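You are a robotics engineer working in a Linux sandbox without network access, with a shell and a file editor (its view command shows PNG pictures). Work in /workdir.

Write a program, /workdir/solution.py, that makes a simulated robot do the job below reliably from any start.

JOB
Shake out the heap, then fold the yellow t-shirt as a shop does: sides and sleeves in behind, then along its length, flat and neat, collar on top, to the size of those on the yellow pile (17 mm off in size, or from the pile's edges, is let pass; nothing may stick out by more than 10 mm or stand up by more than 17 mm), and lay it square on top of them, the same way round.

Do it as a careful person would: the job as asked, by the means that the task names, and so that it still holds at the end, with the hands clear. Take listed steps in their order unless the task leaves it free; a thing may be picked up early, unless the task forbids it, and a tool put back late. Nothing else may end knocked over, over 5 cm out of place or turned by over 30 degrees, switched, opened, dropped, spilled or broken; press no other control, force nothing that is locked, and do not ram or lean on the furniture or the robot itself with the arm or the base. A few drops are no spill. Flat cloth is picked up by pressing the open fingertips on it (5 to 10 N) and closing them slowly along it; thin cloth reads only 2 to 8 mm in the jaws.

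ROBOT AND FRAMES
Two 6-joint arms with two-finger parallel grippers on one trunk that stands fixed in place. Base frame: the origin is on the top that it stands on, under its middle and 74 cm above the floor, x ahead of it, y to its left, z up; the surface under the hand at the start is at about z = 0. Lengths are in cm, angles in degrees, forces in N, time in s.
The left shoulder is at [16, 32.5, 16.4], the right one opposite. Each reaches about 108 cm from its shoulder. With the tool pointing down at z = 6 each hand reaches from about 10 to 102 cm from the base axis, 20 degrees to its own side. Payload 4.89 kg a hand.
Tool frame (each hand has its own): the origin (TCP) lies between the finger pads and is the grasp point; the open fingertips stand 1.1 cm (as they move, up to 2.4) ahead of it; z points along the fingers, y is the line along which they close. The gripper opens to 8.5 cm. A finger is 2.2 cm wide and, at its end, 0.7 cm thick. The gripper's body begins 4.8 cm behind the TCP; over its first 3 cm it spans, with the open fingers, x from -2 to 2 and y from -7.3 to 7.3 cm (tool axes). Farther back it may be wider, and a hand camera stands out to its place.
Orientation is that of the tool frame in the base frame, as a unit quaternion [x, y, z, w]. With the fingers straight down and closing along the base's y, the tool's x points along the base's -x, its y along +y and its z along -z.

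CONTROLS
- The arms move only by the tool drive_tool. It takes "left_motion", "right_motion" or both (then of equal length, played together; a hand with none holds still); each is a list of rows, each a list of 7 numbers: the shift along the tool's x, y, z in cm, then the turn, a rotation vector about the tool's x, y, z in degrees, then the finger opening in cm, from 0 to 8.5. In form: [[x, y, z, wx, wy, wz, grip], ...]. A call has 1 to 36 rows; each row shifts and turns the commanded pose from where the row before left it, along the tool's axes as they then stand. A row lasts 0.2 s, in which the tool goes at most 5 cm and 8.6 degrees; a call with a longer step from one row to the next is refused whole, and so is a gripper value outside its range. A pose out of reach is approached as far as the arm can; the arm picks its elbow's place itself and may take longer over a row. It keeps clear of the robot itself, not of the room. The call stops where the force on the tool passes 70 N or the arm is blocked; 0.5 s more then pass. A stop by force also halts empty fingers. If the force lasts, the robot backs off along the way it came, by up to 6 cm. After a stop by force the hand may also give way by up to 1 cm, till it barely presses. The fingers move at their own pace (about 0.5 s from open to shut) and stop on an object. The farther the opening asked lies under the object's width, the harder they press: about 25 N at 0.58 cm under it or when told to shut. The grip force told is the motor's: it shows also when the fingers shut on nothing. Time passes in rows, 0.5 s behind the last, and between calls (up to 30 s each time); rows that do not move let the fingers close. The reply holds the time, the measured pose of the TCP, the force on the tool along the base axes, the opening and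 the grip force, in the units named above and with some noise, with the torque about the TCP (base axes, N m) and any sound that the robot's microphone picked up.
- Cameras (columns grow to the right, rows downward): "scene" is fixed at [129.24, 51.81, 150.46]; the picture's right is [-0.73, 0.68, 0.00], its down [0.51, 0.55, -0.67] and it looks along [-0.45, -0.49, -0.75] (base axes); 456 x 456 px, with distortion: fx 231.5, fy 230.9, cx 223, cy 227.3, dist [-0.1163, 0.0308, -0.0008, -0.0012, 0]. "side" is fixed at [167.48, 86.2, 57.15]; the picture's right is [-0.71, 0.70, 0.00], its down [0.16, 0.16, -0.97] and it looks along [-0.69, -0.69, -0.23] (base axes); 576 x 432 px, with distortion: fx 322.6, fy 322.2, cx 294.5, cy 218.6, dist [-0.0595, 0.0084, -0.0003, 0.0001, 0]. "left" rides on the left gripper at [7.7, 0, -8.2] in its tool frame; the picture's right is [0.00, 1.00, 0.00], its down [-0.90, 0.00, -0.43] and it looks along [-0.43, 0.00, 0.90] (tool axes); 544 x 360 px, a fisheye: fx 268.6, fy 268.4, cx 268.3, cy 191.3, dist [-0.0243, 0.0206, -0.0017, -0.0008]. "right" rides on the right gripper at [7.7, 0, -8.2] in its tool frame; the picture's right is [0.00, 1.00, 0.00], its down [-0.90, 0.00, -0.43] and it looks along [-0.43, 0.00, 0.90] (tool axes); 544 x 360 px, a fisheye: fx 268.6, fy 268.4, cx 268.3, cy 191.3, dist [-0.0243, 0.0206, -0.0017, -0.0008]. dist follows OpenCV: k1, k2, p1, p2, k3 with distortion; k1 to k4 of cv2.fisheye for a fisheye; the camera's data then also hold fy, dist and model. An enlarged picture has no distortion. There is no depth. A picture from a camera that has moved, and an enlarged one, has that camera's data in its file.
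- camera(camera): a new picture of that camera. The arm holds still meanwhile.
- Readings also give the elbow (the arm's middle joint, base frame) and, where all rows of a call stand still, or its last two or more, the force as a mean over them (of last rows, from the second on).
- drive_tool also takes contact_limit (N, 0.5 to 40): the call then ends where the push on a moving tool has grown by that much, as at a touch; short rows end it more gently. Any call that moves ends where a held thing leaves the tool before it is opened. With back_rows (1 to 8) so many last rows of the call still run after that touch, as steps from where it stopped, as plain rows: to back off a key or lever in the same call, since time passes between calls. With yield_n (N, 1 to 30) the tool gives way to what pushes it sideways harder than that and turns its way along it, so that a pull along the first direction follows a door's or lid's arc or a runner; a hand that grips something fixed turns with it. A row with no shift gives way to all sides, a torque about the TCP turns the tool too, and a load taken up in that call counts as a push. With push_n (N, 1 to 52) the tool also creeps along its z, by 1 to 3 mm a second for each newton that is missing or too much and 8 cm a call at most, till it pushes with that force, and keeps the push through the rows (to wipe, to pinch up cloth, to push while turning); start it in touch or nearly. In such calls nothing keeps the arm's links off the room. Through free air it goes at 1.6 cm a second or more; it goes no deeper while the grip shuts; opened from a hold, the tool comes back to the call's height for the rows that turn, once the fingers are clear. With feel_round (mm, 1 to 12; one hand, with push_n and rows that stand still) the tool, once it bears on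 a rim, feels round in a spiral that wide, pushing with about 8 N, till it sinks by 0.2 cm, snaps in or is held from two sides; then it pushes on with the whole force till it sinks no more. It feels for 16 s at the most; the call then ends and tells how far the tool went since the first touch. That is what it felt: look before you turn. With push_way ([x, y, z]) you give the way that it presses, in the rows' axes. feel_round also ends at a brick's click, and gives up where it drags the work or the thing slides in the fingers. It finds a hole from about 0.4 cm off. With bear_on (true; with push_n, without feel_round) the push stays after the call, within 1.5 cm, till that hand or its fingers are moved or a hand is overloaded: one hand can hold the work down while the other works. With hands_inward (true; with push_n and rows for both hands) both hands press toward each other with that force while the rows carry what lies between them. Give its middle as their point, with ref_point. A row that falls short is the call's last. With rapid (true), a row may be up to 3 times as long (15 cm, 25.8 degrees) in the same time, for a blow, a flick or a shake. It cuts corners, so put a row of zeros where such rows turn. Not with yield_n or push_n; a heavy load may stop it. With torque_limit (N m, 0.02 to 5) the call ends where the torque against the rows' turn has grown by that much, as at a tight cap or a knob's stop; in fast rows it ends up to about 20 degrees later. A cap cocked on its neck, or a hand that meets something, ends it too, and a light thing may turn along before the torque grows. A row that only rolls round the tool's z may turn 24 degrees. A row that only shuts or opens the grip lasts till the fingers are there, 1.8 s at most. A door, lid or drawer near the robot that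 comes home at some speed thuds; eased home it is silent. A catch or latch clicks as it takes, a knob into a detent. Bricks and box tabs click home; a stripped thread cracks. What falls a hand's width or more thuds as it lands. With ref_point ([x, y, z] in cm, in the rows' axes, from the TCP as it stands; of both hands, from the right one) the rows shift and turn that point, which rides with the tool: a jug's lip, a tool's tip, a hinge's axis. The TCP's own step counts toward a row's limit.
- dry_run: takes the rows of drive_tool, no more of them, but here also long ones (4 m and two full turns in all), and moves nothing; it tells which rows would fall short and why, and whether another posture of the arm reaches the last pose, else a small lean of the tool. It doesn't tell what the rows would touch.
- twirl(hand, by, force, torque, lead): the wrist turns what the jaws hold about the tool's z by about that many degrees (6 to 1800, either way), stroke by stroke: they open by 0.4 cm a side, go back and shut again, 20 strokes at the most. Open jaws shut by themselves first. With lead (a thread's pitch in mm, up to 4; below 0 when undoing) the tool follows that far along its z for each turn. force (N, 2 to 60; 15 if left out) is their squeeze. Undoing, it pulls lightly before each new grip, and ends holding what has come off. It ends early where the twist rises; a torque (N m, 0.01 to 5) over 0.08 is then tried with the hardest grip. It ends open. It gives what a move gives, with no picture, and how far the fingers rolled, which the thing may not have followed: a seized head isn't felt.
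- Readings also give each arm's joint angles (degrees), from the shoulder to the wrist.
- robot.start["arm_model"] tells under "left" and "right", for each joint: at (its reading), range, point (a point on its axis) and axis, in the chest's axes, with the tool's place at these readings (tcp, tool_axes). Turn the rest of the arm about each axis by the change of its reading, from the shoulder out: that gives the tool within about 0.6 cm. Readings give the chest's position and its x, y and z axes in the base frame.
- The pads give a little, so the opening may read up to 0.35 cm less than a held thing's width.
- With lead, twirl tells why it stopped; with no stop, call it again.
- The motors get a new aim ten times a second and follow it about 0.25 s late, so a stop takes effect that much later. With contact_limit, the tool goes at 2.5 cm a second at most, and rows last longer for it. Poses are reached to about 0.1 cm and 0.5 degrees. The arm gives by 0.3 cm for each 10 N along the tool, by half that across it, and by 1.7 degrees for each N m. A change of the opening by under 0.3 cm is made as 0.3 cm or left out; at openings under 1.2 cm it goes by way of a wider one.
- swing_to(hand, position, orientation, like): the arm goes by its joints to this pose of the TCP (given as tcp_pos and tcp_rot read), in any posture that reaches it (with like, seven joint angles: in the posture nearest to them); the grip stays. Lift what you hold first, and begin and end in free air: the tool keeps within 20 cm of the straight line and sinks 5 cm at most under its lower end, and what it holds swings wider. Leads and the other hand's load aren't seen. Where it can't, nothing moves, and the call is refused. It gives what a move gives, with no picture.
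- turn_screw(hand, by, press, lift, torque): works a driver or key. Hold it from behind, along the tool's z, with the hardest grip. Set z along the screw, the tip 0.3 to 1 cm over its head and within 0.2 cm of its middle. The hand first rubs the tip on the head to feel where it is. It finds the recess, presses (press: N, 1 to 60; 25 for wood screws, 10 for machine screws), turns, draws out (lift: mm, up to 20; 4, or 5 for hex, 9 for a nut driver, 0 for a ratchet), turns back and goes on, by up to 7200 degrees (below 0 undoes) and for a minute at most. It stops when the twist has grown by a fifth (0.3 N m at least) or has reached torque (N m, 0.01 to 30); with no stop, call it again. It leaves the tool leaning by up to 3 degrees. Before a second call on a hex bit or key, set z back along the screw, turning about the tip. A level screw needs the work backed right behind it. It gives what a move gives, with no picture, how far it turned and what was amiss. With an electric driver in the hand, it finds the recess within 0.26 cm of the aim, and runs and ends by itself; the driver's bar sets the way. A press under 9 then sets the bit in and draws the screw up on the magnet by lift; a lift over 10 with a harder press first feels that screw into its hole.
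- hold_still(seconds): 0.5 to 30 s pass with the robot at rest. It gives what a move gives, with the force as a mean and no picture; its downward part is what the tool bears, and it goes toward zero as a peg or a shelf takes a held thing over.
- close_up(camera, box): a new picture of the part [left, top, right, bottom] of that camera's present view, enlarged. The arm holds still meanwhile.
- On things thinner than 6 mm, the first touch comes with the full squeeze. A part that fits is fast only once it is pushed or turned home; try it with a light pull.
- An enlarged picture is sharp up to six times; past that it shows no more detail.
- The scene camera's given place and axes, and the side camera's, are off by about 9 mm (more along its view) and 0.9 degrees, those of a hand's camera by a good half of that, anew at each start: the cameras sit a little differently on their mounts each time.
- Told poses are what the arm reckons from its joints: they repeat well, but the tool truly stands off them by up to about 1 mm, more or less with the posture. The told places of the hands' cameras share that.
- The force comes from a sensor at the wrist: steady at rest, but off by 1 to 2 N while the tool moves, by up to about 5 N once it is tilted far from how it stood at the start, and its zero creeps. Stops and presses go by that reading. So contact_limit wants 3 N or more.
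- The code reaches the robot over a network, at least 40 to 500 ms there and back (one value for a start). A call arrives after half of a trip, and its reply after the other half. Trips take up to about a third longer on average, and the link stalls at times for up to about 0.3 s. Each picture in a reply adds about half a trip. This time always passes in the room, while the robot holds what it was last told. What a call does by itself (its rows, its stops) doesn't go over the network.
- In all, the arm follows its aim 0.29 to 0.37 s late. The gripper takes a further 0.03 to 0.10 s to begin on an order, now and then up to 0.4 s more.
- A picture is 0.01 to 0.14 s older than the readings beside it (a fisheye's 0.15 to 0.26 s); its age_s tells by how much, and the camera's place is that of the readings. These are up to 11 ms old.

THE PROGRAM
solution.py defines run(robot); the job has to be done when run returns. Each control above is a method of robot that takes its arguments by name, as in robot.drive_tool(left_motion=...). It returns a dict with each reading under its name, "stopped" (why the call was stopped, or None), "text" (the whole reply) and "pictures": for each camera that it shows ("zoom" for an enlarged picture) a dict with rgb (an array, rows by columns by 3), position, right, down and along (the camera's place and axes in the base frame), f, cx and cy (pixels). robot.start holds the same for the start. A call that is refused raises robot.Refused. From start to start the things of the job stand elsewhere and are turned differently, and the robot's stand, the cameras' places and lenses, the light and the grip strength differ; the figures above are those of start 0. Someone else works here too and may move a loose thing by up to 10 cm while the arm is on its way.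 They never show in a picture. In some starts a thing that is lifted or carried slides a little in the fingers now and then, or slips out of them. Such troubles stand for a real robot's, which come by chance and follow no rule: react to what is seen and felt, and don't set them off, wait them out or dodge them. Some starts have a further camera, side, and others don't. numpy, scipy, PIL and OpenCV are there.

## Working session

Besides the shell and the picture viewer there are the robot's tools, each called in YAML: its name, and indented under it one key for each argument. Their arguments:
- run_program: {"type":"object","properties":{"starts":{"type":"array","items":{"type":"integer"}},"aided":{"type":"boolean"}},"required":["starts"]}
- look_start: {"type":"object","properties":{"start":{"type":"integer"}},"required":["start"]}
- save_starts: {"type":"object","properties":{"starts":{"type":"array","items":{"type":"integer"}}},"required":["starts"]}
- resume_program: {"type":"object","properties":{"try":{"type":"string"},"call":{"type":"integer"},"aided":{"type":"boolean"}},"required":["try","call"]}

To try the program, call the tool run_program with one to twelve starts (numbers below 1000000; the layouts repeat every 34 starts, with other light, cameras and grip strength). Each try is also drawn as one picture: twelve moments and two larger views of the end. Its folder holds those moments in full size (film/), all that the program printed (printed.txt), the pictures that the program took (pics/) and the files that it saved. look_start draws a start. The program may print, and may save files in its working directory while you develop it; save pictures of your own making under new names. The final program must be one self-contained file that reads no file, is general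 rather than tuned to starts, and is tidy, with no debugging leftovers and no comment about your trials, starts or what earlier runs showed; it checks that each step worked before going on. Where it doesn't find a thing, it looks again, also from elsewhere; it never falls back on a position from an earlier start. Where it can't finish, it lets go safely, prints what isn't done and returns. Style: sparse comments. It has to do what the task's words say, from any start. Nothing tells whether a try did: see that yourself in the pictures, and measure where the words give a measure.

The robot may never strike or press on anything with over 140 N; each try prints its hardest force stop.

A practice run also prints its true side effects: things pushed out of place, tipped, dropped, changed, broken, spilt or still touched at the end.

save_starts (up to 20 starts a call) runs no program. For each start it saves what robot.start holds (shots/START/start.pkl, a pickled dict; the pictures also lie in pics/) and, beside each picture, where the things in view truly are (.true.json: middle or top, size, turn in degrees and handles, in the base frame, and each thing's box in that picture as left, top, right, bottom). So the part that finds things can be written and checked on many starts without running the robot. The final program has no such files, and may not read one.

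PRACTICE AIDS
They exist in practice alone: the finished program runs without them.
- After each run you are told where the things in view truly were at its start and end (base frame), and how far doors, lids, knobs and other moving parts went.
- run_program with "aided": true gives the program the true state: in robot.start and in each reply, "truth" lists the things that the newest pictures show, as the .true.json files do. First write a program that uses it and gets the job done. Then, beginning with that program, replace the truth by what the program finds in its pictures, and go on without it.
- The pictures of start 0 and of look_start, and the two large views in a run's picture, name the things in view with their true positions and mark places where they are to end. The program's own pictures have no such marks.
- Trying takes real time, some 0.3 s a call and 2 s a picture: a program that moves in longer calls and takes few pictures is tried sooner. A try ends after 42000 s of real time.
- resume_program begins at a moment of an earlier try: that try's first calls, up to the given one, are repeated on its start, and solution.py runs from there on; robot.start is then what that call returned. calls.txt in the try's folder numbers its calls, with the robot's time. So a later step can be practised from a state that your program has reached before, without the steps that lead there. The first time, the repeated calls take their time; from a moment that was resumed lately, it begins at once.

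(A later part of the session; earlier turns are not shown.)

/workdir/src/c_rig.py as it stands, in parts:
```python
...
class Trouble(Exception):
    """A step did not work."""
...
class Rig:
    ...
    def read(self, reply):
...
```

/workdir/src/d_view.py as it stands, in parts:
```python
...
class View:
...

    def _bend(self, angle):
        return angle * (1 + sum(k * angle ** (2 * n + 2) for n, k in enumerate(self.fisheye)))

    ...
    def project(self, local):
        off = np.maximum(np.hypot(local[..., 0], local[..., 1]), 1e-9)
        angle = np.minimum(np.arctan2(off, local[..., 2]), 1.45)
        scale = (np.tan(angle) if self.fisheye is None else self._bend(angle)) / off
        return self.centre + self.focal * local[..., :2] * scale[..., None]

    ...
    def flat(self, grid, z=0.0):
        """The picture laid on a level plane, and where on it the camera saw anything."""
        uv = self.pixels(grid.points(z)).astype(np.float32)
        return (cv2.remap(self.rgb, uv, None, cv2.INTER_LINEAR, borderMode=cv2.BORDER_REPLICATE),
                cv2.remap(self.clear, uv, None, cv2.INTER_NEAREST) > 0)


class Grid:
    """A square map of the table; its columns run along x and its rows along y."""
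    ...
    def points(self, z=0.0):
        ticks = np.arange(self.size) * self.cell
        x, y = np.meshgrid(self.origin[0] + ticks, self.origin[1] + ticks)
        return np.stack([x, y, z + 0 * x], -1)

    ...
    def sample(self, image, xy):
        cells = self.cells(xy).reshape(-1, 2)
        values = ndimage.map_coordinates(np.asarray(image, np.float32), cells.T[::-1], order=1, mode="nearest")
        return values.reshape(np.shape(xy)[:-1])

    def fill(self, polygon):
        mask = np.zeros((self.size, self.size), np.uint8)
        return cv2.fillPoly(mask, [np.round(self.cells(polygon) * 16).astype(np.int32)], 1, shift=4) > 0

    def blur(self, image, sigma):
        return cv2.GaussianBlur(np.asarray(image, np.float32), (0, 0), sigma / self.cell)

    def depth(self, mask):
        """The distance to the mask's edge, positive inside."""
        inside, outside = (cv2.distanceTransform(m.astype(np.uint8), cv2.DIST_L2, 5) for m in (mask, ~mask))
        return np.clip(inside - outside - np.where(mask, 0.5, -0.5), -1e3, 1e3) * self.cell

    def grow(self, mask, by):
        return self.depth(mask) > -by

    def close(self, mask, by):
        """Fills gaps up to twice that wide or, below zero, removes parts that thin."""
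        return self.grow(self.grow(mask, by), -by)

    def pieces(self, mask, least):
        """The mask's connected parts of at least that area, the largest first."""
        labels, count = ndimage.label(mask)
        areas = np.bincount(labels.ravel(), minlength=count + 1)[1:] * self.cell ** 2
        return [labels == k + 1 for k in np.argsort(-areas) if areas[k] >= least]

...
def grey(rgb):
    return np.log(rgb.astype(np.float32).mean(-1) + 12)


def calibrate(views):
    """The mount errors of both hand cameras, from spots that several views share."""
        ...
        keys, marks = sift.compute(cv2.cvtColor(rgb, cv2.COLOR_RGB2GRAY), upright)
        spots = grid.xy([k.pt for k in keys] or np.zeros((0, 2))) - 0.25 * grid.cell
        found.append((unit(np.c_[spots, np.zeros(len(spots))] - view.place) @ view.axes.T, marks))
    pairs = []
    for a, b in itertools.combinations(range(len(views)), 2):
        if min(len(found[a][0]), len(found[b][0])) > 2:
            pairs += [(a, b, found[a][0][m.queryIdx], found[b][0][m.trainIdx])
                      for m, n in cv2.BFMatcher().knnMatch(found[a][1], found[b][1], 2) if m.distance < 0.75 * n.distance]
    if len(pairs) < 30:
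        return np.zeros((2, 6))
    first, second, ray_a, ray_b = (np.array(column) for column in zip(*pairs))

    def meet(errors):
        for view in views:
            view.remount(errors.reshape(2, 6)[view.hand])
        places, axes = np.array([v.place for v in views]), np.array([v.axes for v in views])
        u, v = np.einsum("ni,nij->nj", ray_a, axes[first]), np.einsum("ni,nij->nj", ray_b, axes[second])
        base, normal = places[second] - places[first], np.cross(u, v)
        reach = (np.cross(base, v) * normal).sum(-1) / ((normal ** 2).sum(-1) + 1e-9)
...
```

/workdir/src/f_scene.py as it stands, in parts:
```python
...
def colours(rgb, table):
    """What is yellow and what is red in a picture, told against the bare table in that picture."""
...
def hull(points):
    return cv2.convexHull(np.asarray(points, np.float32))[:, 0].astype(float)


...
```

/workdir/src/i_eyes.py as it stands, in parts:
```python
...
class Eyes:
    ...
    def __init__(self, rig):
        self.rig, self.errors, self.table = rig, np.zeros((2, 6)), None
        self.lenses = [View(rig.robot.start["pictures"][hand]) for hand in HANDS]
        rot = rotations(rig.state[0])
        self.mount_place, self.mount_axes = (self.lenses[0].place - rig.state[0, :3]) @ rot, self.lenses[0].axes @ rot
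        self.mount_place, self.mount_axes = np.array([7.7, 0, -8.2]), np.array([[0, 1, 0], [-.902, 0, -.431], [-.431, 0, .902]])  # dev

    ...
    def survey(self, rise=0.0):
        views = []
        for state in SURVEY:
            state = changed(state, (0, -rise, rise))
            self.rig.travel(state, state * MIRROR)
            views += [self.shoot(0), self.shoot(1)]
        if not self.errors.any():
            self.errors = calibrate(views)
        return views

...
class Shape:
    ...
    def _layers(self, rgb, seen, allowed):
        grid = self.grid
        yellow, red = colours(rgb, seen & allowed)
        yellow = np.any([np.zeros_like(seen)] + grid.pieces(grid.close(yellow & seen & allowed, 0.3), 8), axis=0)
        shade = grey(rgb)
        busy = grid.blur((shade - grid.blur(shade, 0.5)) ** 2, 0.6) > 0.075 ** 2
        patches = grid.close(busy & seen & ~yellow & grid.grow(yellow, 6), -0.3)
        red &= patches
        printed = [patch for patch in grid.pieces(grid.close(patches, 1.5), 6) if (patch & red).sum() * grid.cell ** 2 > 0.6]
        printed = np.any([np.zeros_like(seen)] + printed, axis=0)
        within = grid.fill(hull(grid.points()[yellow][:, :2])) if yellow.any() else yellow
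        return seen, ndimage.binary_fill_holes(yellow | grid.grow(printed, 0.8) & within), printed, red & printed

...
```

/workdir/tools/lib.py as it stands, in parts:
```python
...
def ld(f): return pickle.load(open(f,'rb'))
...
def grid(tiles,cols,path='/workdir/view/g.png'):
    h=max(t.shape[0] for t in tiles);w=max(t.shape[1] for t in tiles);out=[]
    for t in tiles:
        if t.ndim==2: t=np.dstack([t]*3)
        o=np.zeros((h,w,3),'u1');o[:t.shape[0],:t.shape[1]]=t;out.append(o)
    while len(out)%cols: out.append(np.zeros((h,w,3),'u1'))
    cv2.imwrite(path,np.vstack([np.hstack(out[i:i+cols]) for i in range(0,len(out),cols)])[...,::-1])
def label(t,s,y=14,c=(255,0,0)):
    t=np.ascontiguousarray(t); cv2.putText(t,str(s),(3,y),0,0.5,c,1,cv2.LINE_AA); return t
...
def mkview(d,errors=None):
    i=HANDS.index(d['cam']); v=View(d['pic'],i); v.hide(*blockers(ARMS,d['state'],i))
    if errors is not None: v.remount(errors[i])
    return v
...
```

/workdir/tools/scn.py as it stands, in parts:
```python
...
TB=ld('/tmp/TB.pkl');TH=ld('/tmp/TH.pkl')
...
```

```bash
cd /workdir; cat exp/e4.py exp/fl.py exp/f1.py | head -220; cat runs/007_start2/log.txt; cat runs/010_start2/log.txt;  cat runs/011_start2/log.txt
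```

```text
def run(robot):
    rig=Rig(robot)
    mirror=lambda s: s*[1,-1,1,-1,1,-1,1]
    views=[pose((48,26),50,0,8.5,(8,0)), pose((42,26),48,-75,8.5,(3,-10)), pose((22,18),48,0,8.5,(45,0)), pose((45,25),45,70,8.5,(3,8))]
    for k,v in enumerate(views):
        print(rig.room(np.array([v,mirror(v)])))
        rig.travel(v,mirror(v)); say(rig,'view%d'%k)
        for h in HANDS:
            rep=robot.camera(camera=h)
            keep(f'{h}{k}',dict(pic=rep['pictures'][h],state=rig.state.copy(),reply={a:b for a,b in rig.reply.items() if a!='pictures'},truth=rep.get('truth')))
    rng=np.random.default_rng(int(abs(robot.start['left_tcp_pos'][1])*100))
    rig.travel(pose((35,22),25,0,8.5),pose((35,-22),25,0,8.5))
    out=[]
    for n in range(60):
        goal=rig.state.copy()
        hands=[[0],[1],[0,1]][n%3]
        for i in hands:
            if len(hands)==1: goal[i,:3]=[rng.uniform(-25,25),rng.uniform(-10,45)*(1-2*i),rng.uniform(3,50)]
            else: goal[i,:3]=[rng.uniform(20,65),rng.uniform(-25,10)*(1-2*i),rng.uniform(3,40)]
            goal[i,3]=rng.uniform(-90,90); goal[i,4:6]=rng.uniform(-25,25,2)
        rows=np.array([rig.state+(goal-rig.state)*(k+1)/30 for k in range(30)])
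        class Fake:
            def drive_tool(self,**kw):
                self.out=robot.dry_run(**kw); return rig.reply
        rig.robot=Fake(); rig.play(rows); res=rig.robot.out['text']; rig.robot=robot
        out.append((rows,res))
    keep('dry',out)
    for r,t in out[:3]: print(t[:300])
def unw(rig,st): return np.array([rig.unwound(i,st[i]) for i in (0,1)])
def near_yaw(st,ref):
    st=st.copy(); st[...,3]=ref[:,3]+wrap(st[...,3]-ref[:,3]); return st
def pair(P,axis,grip,splay=15,roll=(0,0)):
    u=np.asarray(axis); yaw=bearing(u); s=np.broadcast_to(splay,2)
    return np.array([holding(P[0],yaw-180,grip,u*s[0]+roll),holding(P[1],yaw,grip,-u*s[1]+roll)])
def pinch(rig,st,w,z0=0.0,push=7):
    up=st.copy(); up[:,2]=12+z0; up[:,6]=w
    rig.travel(*up,floor=12); say(rig,'above')
    up=unw(rig,up)
    def Z(z,g): o=up.copy(); o[:,2]=z; o[:,6]=g; return o
    rig.follow([Z(finger_reach(w)+0.9+z0,w)])
    s=rig.state.copy(); rows=[]
    for k,g in enumerate([w,w,w,w,w*.8,w*.6,w*.4,w*.2,0,0]):
        r=s.copy(); r[:,6]=g; r[:,:2]+=0.06*(k%2==0)*np.array([heading(y) for y in s[:,3]]); rows.append(r)
    rig.play(np.array(rows),push_n=push); say(rig,'pinched'); log(rig.reply.get('text','')[:300])
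def look(rig,name,c,r=28):
    rig.travel(pose((c[0]+4,c[1]),46,0,8.5,(10,0)),pose((40,-42),30,60,8.5),floor=14); say(rig,'view')
    return tee(snap(rig,'left',name,at(c,0),r))
def look_pile(rig,name,c,r=20):
    rig.travel(pose((50,5),35,0,8.5),pose((c[0]+4,c[1]),44,0,8.5,(10,0)),floor=18); say(rig,'view')
    return tee(snap(rig,'right',name,at(c,5),r))
def release(rig,back,grip=2.5,rise=4):
    e=rig.state.copy(); e[:,6]=grip; e[:,2]+=0.06
    e2=e.copy(); e2[:,2]+=0.06
    e3=e.copy(); e3[:,:2]+=back; e3[:,2]+=rise
    rig.follow([e,e2,e3]); say(rig,'released')
def begin(robot):
    for k,v in MODEL.items(): robot.start.setdefault(k,v)
    return Rig(robot)
LEANS=np.array([(x,y) for x in range(-60,61,10) for y in range(-60,61,10) if math.hypot(x,y)<=61],float)
def held_states(tips,yaw,leans):
    s=np.zeros((len(leans),7)); s[:,3]=yaw; s[:,4:6]=leans
    s[:,:3]=tips-REACH*rotations(s)[...,2]; return s
def relean(rig,keys,need=3.0):
    """keep fingertips and yaw, change leans as little as needed"""
    tips=fingertips(keys); layers=[]
    for k,key in enumerate(keys):
        o=[]
        for i in (0,1):
            S=held_states(tips[k,i],key[i,3],key[i,4:6]+LEANS); S[:,6]=key[i,6]
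            j,l,r=rig.arms[i].solve(S[:,:3],rotations(S))
            r=np.minimum(r,(l[:,4:10,:,2].min(-1)-LINK_RADII[4:10]).min(-1)+2)
            c=np.linalg.norm(LEANS,axis=1)+20*np.maximum(0,need+1-r); b=np.argsort(c)[:20]; o.append((S[b],l[b],c[b]))
        g=arms_gap(o[0][1][:,None],o[1][1][None]); c=(o[0][2][:,None]+o[1][2][None]+20*np.maximum(0,need-g)).ravel()
        b=np.argsort(c)[:60]; layers.append((np.stack([o[0][0][b//20],o[1][0][b%20]],1),c[b]))
    tot=layers[0][1]; back=[]
    for (A,_),(B,c) in zip(layers,layers[1:]):
        t=tot[:,None]+0.03*((A[:,None,:,4:6]-B[None,:,:,4:6])**2).sum((-1,-2)); back.append(t.argmin(0)); tot=t.min(0)+c
    idx=[tot.argmin()]
    for b in back[::-1]: idx.append(b[idx[-1]])
    return np.array([l[0][k] for l,k in zip(layers,idx[::-1])])
def pinch2(rig,st,w,z0=0.0,push=7):
    up=st.copy(); up[:,2]=10+z0; up[:,6]=w
    rig.travel(*up,floor=10); say(rig,'above')
    up=unw(rig,up); up[:,2]=finger_reach(w)+0.8+z0
    rig.follow([up])
    s=rig.state.copy(); s[:,2]-=0.02
    rig.play(np.array([s,s,s,s]),push_n=push); say(rig,'touch')
    s=rig.state.copy(); rows=[]
    for k,g in enumerate(np.r_[np.linspace(w,0,5)[1:],0]):
        r=s.copy(); r[:,6]=g; r[:,2]+=finger_reach(g)-finger_reach(w)+0.04*(k+1); rows.append(r)
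    rig.play(np.array(rows)); say(rig,'pinched')
def stereo(rig,name,c,r=20,z=38):
    for k,d in enumerate((-5,5)):
        rig.travel(pose((c[0]+2,c[1]+d),z,0,8.5,(10,0)),pose((40,-42),30,60,8.5),floor=14)
        t=tee(snap(rig,'left',name+'_%d'%k,at(c,1),r))
    say(rig,'view'); return t
def unw(rig,st): return np.array([rig.unwound(i,st[i]) for i in (0,1)])
def near_yaw(st,ref):
    st=st.copy(); st[...,3]=ref[:,3]+wrap(st[...,3]-ref[:,3]); return st
def pair(P,axis,grip,splay=15,roll=(0,0)):
    u=np.asarray(axis); yaw=bearing(u)
    return np.array([holding(P[0],yaw-180,grip,u*splay+roll),holding(P[1],yaw,grip,-u*splay+roll)])
def pinch(rig,st,w,z0=0.0):
    up=st.copy(); up[:,2]=12+z0; up[:,6]=w
    rig.travel(*up,floor=12); say(rig,'above')
    up=unw(rig,up)
    def Z(z,g): o=up.copy(); o[:,2]=z; o[:,6]=g; return o
    rig.follow([Z(finger_reach(w)+0.9+z0,w)])
    s=rig.state.copy(); rows=[]
    for k,g in enumerate([w,w,w,w*.75,w*.5,w*.25,0,0]):
        r=s.copy(); r[:,6]=g; r[:,2]+=0.002*k; rows.append(r)
    rig.play(np.array(rows),push_n=7); say(rig,'pinched')
def look(rig,name,c,r=28):
    rig.travel(pose((c[0]+4,c[1]),46,0,8.5,(10,0)),pose((40,-42),30,60,8.5),floor=14); say(rig,'view')
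    return tee(snap(rig,'left',name,at(c,0),r))
def side_fold(rig,pts,o,a,sign,f,w,roll_end,tag):
    """pts: left hand's and right hand's point"""
    n=perp(a)*sign
    axis=a*np.sign((pts[0]-pts[1])@a)
    pinch(rig,pair([at(p,0) for p in pts],axis,w),w)
    d=np.array([(p-o)@n-f-w/2 for p in pts]); base=np.array([p-n*((p-o)@n-f) for p in pts])
    keys=[]
    for t in (25,50,75,100,125,150,180):
        c,s=math.cos(math.radians(t)),math.sin(math.radians(t))
        P=[at(base[i]+n*(d[i]*c+0.7*t/180),0.5+0.9*d[i]*s+1.0*t/180) for i in (0,1)]
        keys.append(near_yaw(pair(P,axis,0,roll=-n*roll_end*t/180),rig.state))
    log('room',rig.room(np.array(keys)).round(1))
    rig.follow(keys[:4],step=3); say(rig,'half'); snap(rig,'side',tag+'mid',at(o+a*20,3),28)
    rig.follow(keys[4:],step=3); say(rig,'over'); snap(rig,'left',tag+'l'); snap(rig,'right',tag+'r')
    e=keys[-1].copy(); e[:,6]=2.5; e[:,2]+=0.05
    e2=e.copy(); e2[:,2]+=0.05
    e3=e.copy(); e3[:,:2]-=n*3; e3[:,2]+=4
    rig.follow([e,e2,e3]); say(rig,'released')
def run(robot):
    for k,v in MODEL.items(): robot.start.setdefault(k,v)
    rig=Rig(robot)
    o=np.array([19.15,-3.05]); a=heading(-2)
    S=lambda u,v:o+a*u+perp(a)*v
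    side_fold(rig,[np.array([33.5,17.2]),np.array([58.7,10.2])],o,a,1,9.45,3.0,35,'L')
    look(rig,'fold1',S(20,0))
    side_fold(rig,[np.array([59.0,-19.2]),np.array([33.0,-24.0])],o,a,-1,9.45,3.0,35,'R')
    look(rig,'fold2',S(20,0))
    snap(rig,'side','fold2s',at(S(20,0),3),28)
above t=4.2 real=11 l:[29.56, -2.69, 13.98] F[-0.1, -0.1, 0.2] w3.0 r:[39.49, -19.52, 13.98] F[0.0, 0.6, 0.2] w3.0 
near t=5.7 real=37 l:[29.55, -2.66, 3.24] F[0.0, 0.0, 0.6] w3.0 r:[39.55, -19.54, 3.28] F[-0.9, 0.9, 0.9] w3.0 
pinched t=8.9 real=255 l:[29.7, -2.87, 2.9] F[-1.0, 0.6, 7.5] w0.4 r:[39.61, -19.44, 2.94] F[0.9, 1.3, 7.5] w0.29 
lifted t=12.1 real=451 l:[41.64, 6.88, 42.06] F[-0.4, 0.1, 0.2] w0.36 r:[41.97, -18.77, 41.88] F[-0.4, 0.6, -0.4] w0.29 
stretch t=17.0 real=655 l:[41.99, 15.59, 41.99] F[0.6, -2.6, -0.5] w0.36 r:[41.94, -27.54, 41.95] F[-0.2, 4.0, -0.1] w0.29 stopped in row 3 (left hand): the force on the tool changed by as much as was asked; the commanded pose now lies on the row's line, as far along as the tool got
shake t=19.3 real=765 l:[41.97, 15.1, 42.0] F[0.0, -2.1, 0.1] w0.36 r:[42.02, -27.12, 42.04] F[-0.1, 2.3, -1.4] w0.29 
    hang1 [[39.9, 10.4, 12.9], [40.3, -18.5, 13.4], [42.1, -27.9, 39.0], [41.9, 15.6, 39.5]] [41.9, -4.0, 29.5] 0.14 41.5
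    hang1l [[39.9, 10.4, 12.9], [40.2, -18.4, 13.4], [42.1, -27.9, 39.0], [41.9, 15.6, 39.5]] [41.9, -4.0, 29.5] 0.14 41.5
laid t=26.4 real=1039 l:[27.39, 15.03, 4.19] F[-0.2, -2.3, 0.3] w0.36 r:[27.91, -27.0, 4.37] F[0.7, 1.8, -0.2] w0.29 
view t=32.0 real=1120 l:[45.49, -6.15, 50.06] F[-0.1, 0.0, -0.1] w8.51 r:[45.05, -41.97, 35.0] F[-1.1, 0.9, 0.1] w8.47 
    lay1_wide [[50.5, 9.3, 0.4], [53.5, -19.5, 0.2], [28.7, -28.5, 0.4], [25.5, 13.0, 1.8]] [37.5, -5.8, 0.6] 0.64 3.1
    lay1 [[50.5, 9.3, 0.4], [53.5, -19.5, 0.2], [28.7, -28.5, 0.4], [25.5, 13.0, 1.8]] [37.5, -5.8, 0.6] 0.64 3.1
above t=36.3 real=1135 l:[48.94, 8.68, 13.94] F[-0.3, 0.6, -0.2] w4.01 r:[51.98, -18.81, 14.0] F[-1.4, 0.7, -0.5] w4.01 
pinched t=40.8 real=1213 l:[48.99, 8.46, 2.8] F[-0.8, 0.2, 1.6] w0.36 r:[52.03, -18.89, 2.77] F[-0.3, 0.8, 2.8] w0.29 
lifted t=44.0 real=1286 l:[41.8, 6.61, 45.9] F[-0.2, -0.7, -0.1] w0.36 r:[41.71, -18.74, 45.93] F[-0.5, 0.9, -0.4] w0.29 
stretch t=46.4 real=1335 l:[41.91, 9.37, 45.97] F[0.4, -4.2, 0.2] w0.36 r:[41.89, -21.45, 45.97] F[-0.8, 4.3, -0.8] w0.29 stopped in row 2 (right hand): the force on the tool changed by as much as was asked; the commanded pose now lies on the row's line, as far along as the tool got
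    hang2 [[42.0, 11.2, 43.1], [41.9, -21.7, 43.6], [44.3, -20.7, 10.7], [43.5, 14.3, 14.8]] [41.6, -3.5, 5.6] 0.11 45.4
laid t=51.4 real=1442 l:[57.96, 9.14, 3.36] F[-1.1, -3.7, -0.5] w0.36 r:[57.69, -21.16, 3.3] F[-1.0, 3.0, 0.4] w0.29 
view t=57.0 real=1476 l:[45.56, -6.16, 49.96] F[-0.1, 1.3, -0.5] w8.51 r:[45.07, -41.98, 35.08] F[0.5, 0.2, 0.0] w8.51 
    lay2_wide [[58.5, 10.5, 0.2], [59.3, -20.3, 0.7], [26.9, -27.2, 0.5], [30.0, 19.5, 1.5]] [19.9, -2.9, 0.3] 0.93 2.4
    lay2 [[58.5, 10.5, 0.2], [59.3, -20.3, 0.7], [26.9, -27.2, 0.5], [30.0, 19.5, 1.5]] [19.9, -2.9, 0.3] 0.93 2.4
above t=118.6 real=31 l:[21.72, 5.29, 10.56] F[0.2, 0.6, -0.2] w3.51 r:[21.3, -11.35, 10.42] F[-0.1, 0.3, -0.6] w3.51 
touch t=122.9 real=133 l:[21.93, 4.99, 2.8] F[-1.1, 1.6, 6.7] w3.51 r:[21.2, -11.25, 2.99] F[-0.7, 0.3, 0.8] w3.55 
pinched t=130.1 real=307 l:[21.9, 4.97, 2.98] F[0.6, -0.6, 2.8] w0.29 r:[21.26, -11.25, 3.25] F[0.2, 0.7, -0.2] w0.29 
    pl [[59.9, 1.9, 3.2], [60.5, -10.3, 1.3], [32.6, -8.0, 3.2], [31.8, -0.7, 1.1]] [20.0, -2.8, 1.1] 0.55 4.0
    pr [[59.9, 1.9, 3.2], [60.5, -10.3, 1.3], [32.6, -8.0, 3.2], [31.8, -0.7, 1.1]] [20.0, -2.8, 1.1] 0.55 4.0
lifted t=135.3 real=409 l:[51.27, 4.31, 43.16] F[0.0, -0.3, 0.0] w0.29 r:[50.74, -12.45, 43.11] F[-0.7, 0.4, -0.6] w0.29 
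    hang [[54.4, 2.5, 1.4], [54.5, -8.8, 0.9], [55.7, -12.8, 29.1], [55.4, 0.0, 29.3]] [49.9, -3.7, 41.4] 0.09 42.3
    hangl [[54.5, 2.5, 1.4], [55.0, -9.1, 0.9], [55.4, -13.5, 29.2], [55.0, -0.1, 29.3]] [49.9, -3.7, 41.4] 0.09 42.3
hem down t=139.4 real=479 l:[34.41, 4.9, 23.83] F[0.0, -0.5, -0.2] w0.29 r:[33.66, -11.88, 23.8] F[-0.2, 1.1, -0.4] w0.29 
    hemdown [[53.1, 4.3, 3.2], [53.5, -10.3, 1.6], [38.3, -12.7, 9.8], [37.9, 0.7, 9.5]] [33.0, -3.1, 22.1] 0.3 23.0
over t=143.0 real=566 l:[55.07, 3.85, 3.66] F[-0.6, 0.4, -0.1] w0.29 r:[54.56, -12.59, 3.73] F[-0.3, 1.1, 0.6] w0.25 
    over [[54.4, 3.7, 0.2], [53.8, -10.2, 1.0], [47.5, -10.4, 1.1], [45.6, -0.2, 1.2]] [53.7, -4.2, 3.3] 0.28 4.2
released t=145.6 real=633 l:[59.6, 3.71, 7.78] F[0.2, 1.6, -2.0] w1.56 r:[59.06, -12.74, 7.86] F[0.3, 1.1, -0.7] w1.56 
    final_0 [[54.2, 3.5, 0.7], [53.9, -10.2, 0.8], [47.3, -10.3, 1.2], [45.5, -0.2, 1.1]] [55.3, -4.2, 0.2] 0.3 4.1
    final_1 [[54.2, 3.5, 0.7], [53.9, -10.2, 0.8], [47.3, -10.3, 1.2], [45.5, -0.2, 1.1]] [55.3, -4.2, 0.2] 0.3 4.1
view t=151.7 real=658 l:[46.98, 0.97, 37.96] F[-1.1, 0.5, -0.3] w8.47 r:[40.03, -41.93, 30.02] F[-0.7, 1.2, 0.9] w8.51 
    finals [[54.2, 3.5, 0.7], [53.9, -10.2, 0.8], [47.3, -10.3, 1.2], [45.5, -0.2, 1.1]] [55.3, -4.2, 0.2] 0.3 4.1
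above t=61.9 real=25 l:[30.05, 19.38, 10.13] F[-0.4, -1.0, 0.8] w2.43 r:[59.15, 10.87, 9.88] F[-0.1, 0.6, -0.3] w2.53 
touch t=65.8 real=92 l:[30.29, 19.2, 2.69] F[-1.5, 0.2, 5.6] w2.43 r:[59.11, 10.98, 2.79] F[1.4, -1.2, 8.0] w2.56 
pinched t=73.5 real=273 l:[30.32, 19.19, 2.77] F[-0.5, 0.6, 2.0] w0.36 r:[59.06, 10.95, 2.82] F[1.5, 0.5, 4.3] w0.25 
    Lpl [[58.8, 11.0, 0.1], [59.8, -19.2, 0.4], [27.1, -27.2, 0.5], [29.8, 19.2, 1.1]] [20.0, -2.7, 0.2] 0.95 2.1
    Lpr [[58.8, 11.0, 0.1], [59.8, -19.2, 0.4], [27.1, -27.2, 0.5], [29.8, 19.2, 1.1]] [20.0, -2.7, 0.2] 0.95 2.1
room [ 9.8 12.  10.8  9.2  5.5  3.7  4.7]
over t=78.2 real=395 l:[29.27, -7.87, 2.99] F[-1.6, -1.7, -0.1] w0.36 r:[58.68, -1.56, 3.03] F[0.7, 1.2, 0.5] w0.25 
    Ll [[58.4, 0.1, 0.8], [59.7, -19.2, 0.3], [27.1, -27.2, 0.5], [28.8, -6.8, 1.5]] [19.9, -2.8, 0.3] 0.73 3.5
    Lr [[58.4, 0.1, 0.9], [59.7, -19.2, 0.3], [27.1, -27.2, 0.5], [28.8, -6.8, 1.5]] [19.9, -2.8, 0.3] 0.73 3.5
released t=81.4 real=459 l:[29.11, -12.33, 7.24] F[-1.2, -1.8, -0.6] w1.37 r:[58.54, -6.15, 7.2] F[-0.3, 1.3, -0.6] w1.44 
above t=87.3 real=473 l:[59.51, -19.96, 9.99] F[-0.4, 0.7, -0.2] w2.56 r:[28.25, -26.63, 10.1] F[-0.3, 0.1, 0.3] w2.32 
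touch t=90.5 real=510 l:[59.32, -19.96, 2.68] F[-0.5, 1.4, 8.6] w2.6 r:[28.39, -26.54, 5.2] F[-1.2, -0.3, 0.5] w2.32 
pinched t=93.2 real=560 l:[59.3, -19.91, 2.73] F[0.6, 1.1, 4.5] w0.29 r:[28.35, -26.51, 5.4] F[-1.0, 0.1, 0.2] w0.0 
    Rpl [[59.8, -2.3, 2.6], [59.3, -20.0, 0.3], [27.0, -27.2, 0.5], [28.9, -8.3, 1.1]] [19.9, -2.8, 0.3] 0.74 2.6
    Rpr [[59.8, -2.3, 2.6], [59.3, -20.0, 0.3], [27.0, -27.2, 0.5], [28.9, -8.3, 1.1]] [19.9, -2.8, 0.3] 0.74 2.6
room [ 6.3 11.1 10.2  7.9  4.5  3.9  3.1]
over t=98.7 real=691 l:[59.77, -6.71, 2.7] F[0.2, 1.3, 0.4] w0.25 r:[29.33, 2.17, 2.91] F[-0.4, -1.0, 2.1] w0.0 
    Rl [[59.8, -1.9, 1.8], [59.7, -8.7, 1.3], [30.0, -26.5, 0.6], [28.9, -8.3, 1.1]] [19.9, -2.8, 0.2] 0.64 2.5
    Rr [[59.8, -1.9, 1.8], [59.7, -8.7, 1.3], [30.0, -26.5, 0.6], [28.9, -8.3, 1.1]] [19.9, -2.8, 0.2] 0.64 2.5
released t=102.0 real=761 l:[60.0, -2.08, 7.02] F[0.6, 0.8, -1.1] w1.37 r:[29.58, 6.65, 7.08] F[-0.6, -0.7, 0.6] w1.41 
    fold2_0 [[60.2, 0.0, 2.1], [59.7, -8.9, 1.9], [29.4, -25.7, 0.7], [28.8, -5.5, 1.4]] [20.1, -1.3, 0.2] 0.66 2.6
    fold2_1 [[60.2, 0.0, 2.1], [59.7, -8.9, 1.9], [29.4, -25.7, 0.7], [28.8, -5.5, 1.4]] [20.1, -1.3, 0.2] 0.66 2.6
view t=110.2 real=788 l:[41.08, 1.26, 43.97] F[-0.3, -0.2, -0.5] w8.51 r:[39.96, -41.93, 30.01] F[0.1, 1.1, 0.7] w8.51 
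    fold2s [[60.2, 0.0, 2.1], [59.7, -8.9, 1.9], [29.4, -25.7, 0.7], [28.8, -5.5, 1.4]] [20.1, -1.3, 0.2] 0.66 2.6
```

```bash
cd /workdir; ls runs/007_start16; ls runs/011_start2 runs/010_start2; cat > /tmp/p1.py <<'E'
exec(open('/workdir/tools/scn.py').read())
tiles=[]
for s in (2,9,11,14,16,17,19,21,25,29):
  for f in sorted(glob.glob(f'runs/007_start{s}/k*lay[12].pkl')):
    d=ld(f); v=mkview(d); t=[x for x in d['truth'] if x['name']=='yellow t-shirt'][0]
    g=Grid(t['centre'],45,0.2); rgb,seen=v.flat(g,0.5)
    allowed=MAP.sample(MAP.depth(MAP.fill(TB[2])),g.points()[...,:2])>0
    yellow,red=colours(rgb,seen&allowed)
    yellow = np.any([np.zeros_like(seen)] + g.pieces(g.close(yellow & seen & allowed, 0.3), 8), axis=0)
    shade=grey(rgb); busy=g.blur((shade-g.blur(shade,0.5))**2,0.6)>0.075**2
    patches=g.close(busy&seen&~yellow&g.grow(yellow,6),-0.3); red&=patches
    out=[]
    for p in g.pieces(g.close(patches,1.5),6):
        if (p&red).sum()*.04>0.6:
            ring=g.grow(p,1.2)&~p
            out.append('A%.0f red%.1f thick%.1f ring%.2f sd%.2f'%(p.sum()*.04,(p&red).sum()*.04,g.depth(p).max(),(ring&yellow).sum()/ring.sum(),np.median(np.abs(shade-g.blur(shade,0.5))[p])))
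    print(s,f[-8:-4],t['lies_open'],out)
    tiles.append(label(v.flat(Grid(t['centre'],30,0.2),0.5)[0],f'{s} {f[-8:-4]}'))
grid(tiles,5)
E
python3 /tmp/p1.py
```

```text
calls.txt
film
film.png
k001_hang1.pkl
k002_hang1l.pkl
k003_lay1_wide.pkl
k004_lay1.pkl
k005_hang2.pkl
k006_lay2_wide.pkl
k007_lay2.pkl
log.txt
pics
printed.txt
solution.py
runs/010_start2:
calls.txt
film
film.png
k001_pl.pkl
k002_pr.pkl
k003_hang.pkl
k004_hangl.pkl
k005_hemdown.pkl
k006_over.pkl
k007_final_0.pkl
k008_final_1.pkl
k009_finals.pkl
log.txt
pics
printed.txt
solution.py

runs/011_start2:
calls.txt
film
film.png
k001_Lpl.pkl
k002_Lpr.pkl
k003_Ll.pkl
k004_Lr.pkl
k005_Rpl.pkl
k006_Rpr.pkl
k007_Rl.pkl
k008_Rr.pkl
k009_fold2_0.pkl
k010_fold2_1.pkl
k011_fold2s.pkl
log.txt
pics
printed.txt
solution.py
2 lay1 0.64 ['A116 red75.8 thick2.7 ring0.20 sd0.08', 'A49 red11.0 thick2.2 ring0.53 sd0.09']
2 lay2 0.93 ['A103 red67.2 thick2.3 ring0.19 sd0.08']
9 lay1 0.62 ['A110 red66.1 thick2.4 ring0.30 sd0.06', 'A43 red9.4 thick1.9 ring0.53 sd0.09']
11 lay1 0.62 ['A55 red11.6 thick2.3 ring0.53 sd0.09']
11 lay2 0.93 []
14 lay1 0.67 ['A85 red17.6 thick3.3 ring0.53 sd0.13', 'A77 red44.7 thick2.8 ring0.17 sd0.06']
14 lay2 0.84 ['A77 red45.2 thick2.8 ring0.17 sd0.06']
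16 lay1 0.27 ['A93 red43.5 thick2.4 ring0.30 sd0.08', 'A6 red0.6 thick0.6 ring0.75 sd0.11']
16 lay2 0.27 ['A69 red43.8 thick2.2 ring0.16 sd0.08']
17 lay1 0.66 ['A121 red82.5 thick2.3 ring0.33 sd0.08', 'A69 red15.3 thick2.7 ring0.54 sd0.13']
19 lay1 0.64 ['A189 red86.0 thick2.7 ring0.39 sd0.10', 'A75 red15.6 thick3.0 ring0.56 sd0.13']
21 lay1 0.59 ['A119 red75.2 thick3.0 ring0.23 sd0.08', 'A62 red10.7 thick2.7 ring0.56 sd0.11']
21 lay2 0.33 ['A117 red87.9 thick3.0 ring0.27 sd0.08']
25 lay1 0.63 ['A85 red50.4 thick3.1 ring0.13 sd0.08', 'A47 red10.4 thick2.3 ring0.55 sd0.09']
25 lay2 0.63 ['A82 red49.2 thick3.0 ring0.13 sd0.08']
29 lay1 0.63 ['A72 red47.3 thick2.2 ring0.22 sd0.08', 'A44 red9.9 thick2.0 ring0.55 sd0.08']
29 lay2 0.28 ['A71 red46.0 thick2.3 ring0.22 sd0.08']
```

View /workdir/view/g.png

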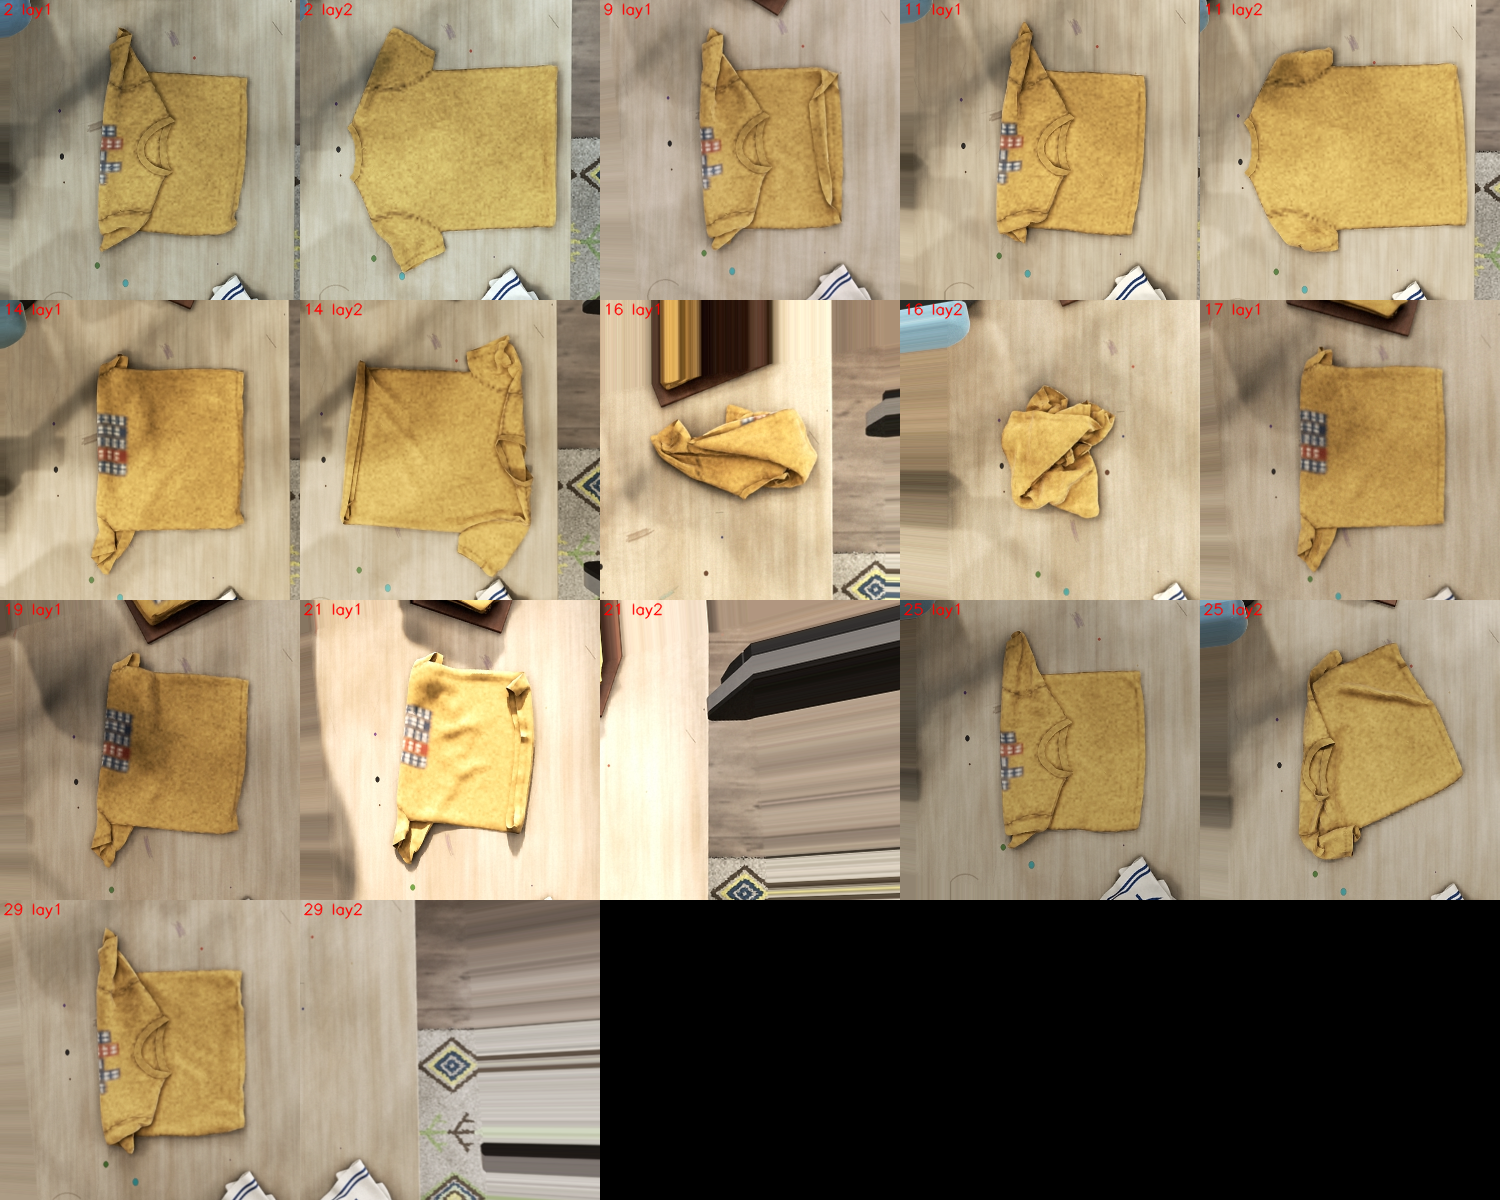

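```bash
cd /workdir; python3 - <<'E'
import re
p='src/i_eyes.py'; s=open(p).read()
s=s.replace('''        printed = [patch for patch in grid.pieces(grid.close(patches, 1.5), 6) if (patch & red).sum() * grid.cell ** 2 > 0.6]
        printed = np.any([np.zeros_like(seen)] + printed, axis=0)
''','''        printed = next((patch for patch in grid.pieces(grid.close(patches, 1.5), 8) if 0.06 < red[patch].mean() < 0.4
                        and grid.depth(patch).max() > 1.0 and yellow[grid.grow(patch, 1.2) & ~patch].mean() > 0.35), np.zeros_like(seen))
''')
s=s.replace('''        if not self.errors.any():
            self.errors = calibrate(views)
        return views''','''        self.errors = calibrate(views)
        return views''')
s=s.replace('''        self.rig, self.errors, self.table = rig, np.zeros((2, 6)), None
''','''        self.rig, self.errors, self.table = rig, np.zeros((2, 6)), None
''')
open(p,'w').write(s)
p='src/d_view.py'; s=open(p).read()
s=s.replace('''    def _bend(self, angle):''','''    def cover(self, corners):
        """Marks the pixels that a box with these corners covers."""
        local = (corners - self.place) @ self.axes.T
        if (local[:, 2] > 5).all():
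            cv2.fillConvexPoly(self.clear, hull(self.project(local)).round().astype(np.int32), 0)

    def _bend(self, angle):''')
s=s.replace('''    if len(pairs) < 30:
        return np.zeros((2, 6))
''','''    if len(pairs) < 30:
        raise Trouble("the pictures share too few spots")
''')
open(p,'w').write(s)
E
cat exp/cam2.py | cut -c1-400; cat runs/007_start2/printed.txt | head -30; cat runs/007_start2/calls.txt | head -50; cat shots/2/pics/000_scene.true.json | head -c 3000
```

```text
CAMDATA={'scene': {'position': [-61.28, -163.11, 75.25], 'right': [0.988, -0.1543, 0.0], 'down': [-0.0493, -0.3159, -0.9475], 'along': [0.1462, 0.9362, -0.3197], 'f': 208.9, 'cx': 223.0, 'cy': 227.3, 'fy': 208.4, 'dist': [-0.1163, 0.0308, -0.0008, -0.0012, 0.0], 'model': 'radial', 'age_s': 0.053, 'shape': (456, 456, 3)}, 'right': {'position': [43.2, -50.41, 35.53], 'right': [-0.0001, 1.0, -0.0028]
CAMS.update({k:dict(p,rgb=np.zeros(p['shape'],'u1')) for k,p in CAMDATA.items()})
MODEL={'arm_model': {'left': {'at': [26.11, 18.06, 0.0, 75.32, 93.4, 90.01, 26.14], 'range': [[-170.0, 170.0], [-95.0, 112.0], [0.0, 0.0], [2.0, 164.0], [-66.0, 273.0], [-170.0, 170.0], [-175.0, 175.0]], 'point': [[6.0, 42.0, 0.0], [-0.07, 29.61, 0.0], [-0.07, 29.61, 0.0], [17.52, 35.57, 40.41], [52.66, 18.35, 38.1], [47.08, 6.95, 38.1], [56.06, 2.55, 28.1]], 'axis': [[0.0, 0.0, -1.0], [0.44, 0.89
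1 4.2 s drive_tool
2 5.7 s drive_tool
3 8.9 s drive_tool
4 12.1 s drive_tool
5 17.0 s drive_tool
6 19.3 s drive_tool
7 19.7 s close_up
8 20.2 s camera
9 26.4 s drive_tool
10 28.1 s drive_tool
11 32.0 s drive_tool
12 32.4 s camera
13 32.8 s close_up
14 36.3 s drive_tool
15 40.8 s drive_tool
16 44.0 s drive_tool
17 46.4 s drive_tool
18 46.7 s close_up
19 48.2 s drive_tool
20 51.4 s drive_tool
21 53.1 s drive_tool
22 57.0 s drive_tool
23 57.4 s camera
24 57.9 s close_up
{"time_s": 0.0, "things": [{"name": "yellow t-shirt", "centre": [34.8, -10.1, 3.2], "corners": [[44.6, -14.5, 0.2], [27.7, -0.1, 0.4], [24.7, -5.0, 0.4], [39.6, -21.8, 0.8]], "top_z": 11.1, "own_corners": [[26.9, -10.5, 0.1], [34.1, -9.6, 0.1], [39.7, -19.9, 0.1], [29.3, -2.4, 0.1]], "lies_open": 0.2, "neck": [43.2, -12.3, 0.5], "box": [302, 236, 318, 254]}, {"name": "folded yellow t-shirt", "centre": [33.4, -47.1, 3.9], "size": [18.9, 22.9, 2.1], "yaw": -90.0, "tilt": 0, "foot_top_z": [2.9, 5.0], "box": [310, 257, 348, 273]}, {"name": "folded yellow t-shirt", "centre": [33.6, -47.7, 1.8], "size": [18.9, 22.9, 2.1], "yaw": -91.0, "tilt": 0, "foot_top_z": [0.6, 3.0], "box": [309, 263, 347, 277]}, {"name": "stock board", "centre": [33.5, -47.4, 0.4], "size": [21.0, 25.5, 0.8], "yaw": -90.0, "tilt": 0, "foot_top_z": [0.0, 0.8], "box": [305, 263, 353, 280]}, {"name": "fern print tea towel", "centre": [51.4, 32.2, 2.9], "corners": [[59.8, 30.9, 0.3], [57.4, 41.6, 0.1], [40.6, 35.4, 0.1], [51.5, 20.2, 0.1]], "top_z": 10.7, "own_corners": [[40.6, 35.4, 0.1], [48.2, 25.8, 0.1], [54.9, 26.1, 0.1], [49.9, 41.2, 0.1]], "lies_open": 0.22, "box": [299, 222, 306, 236]}]}
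```

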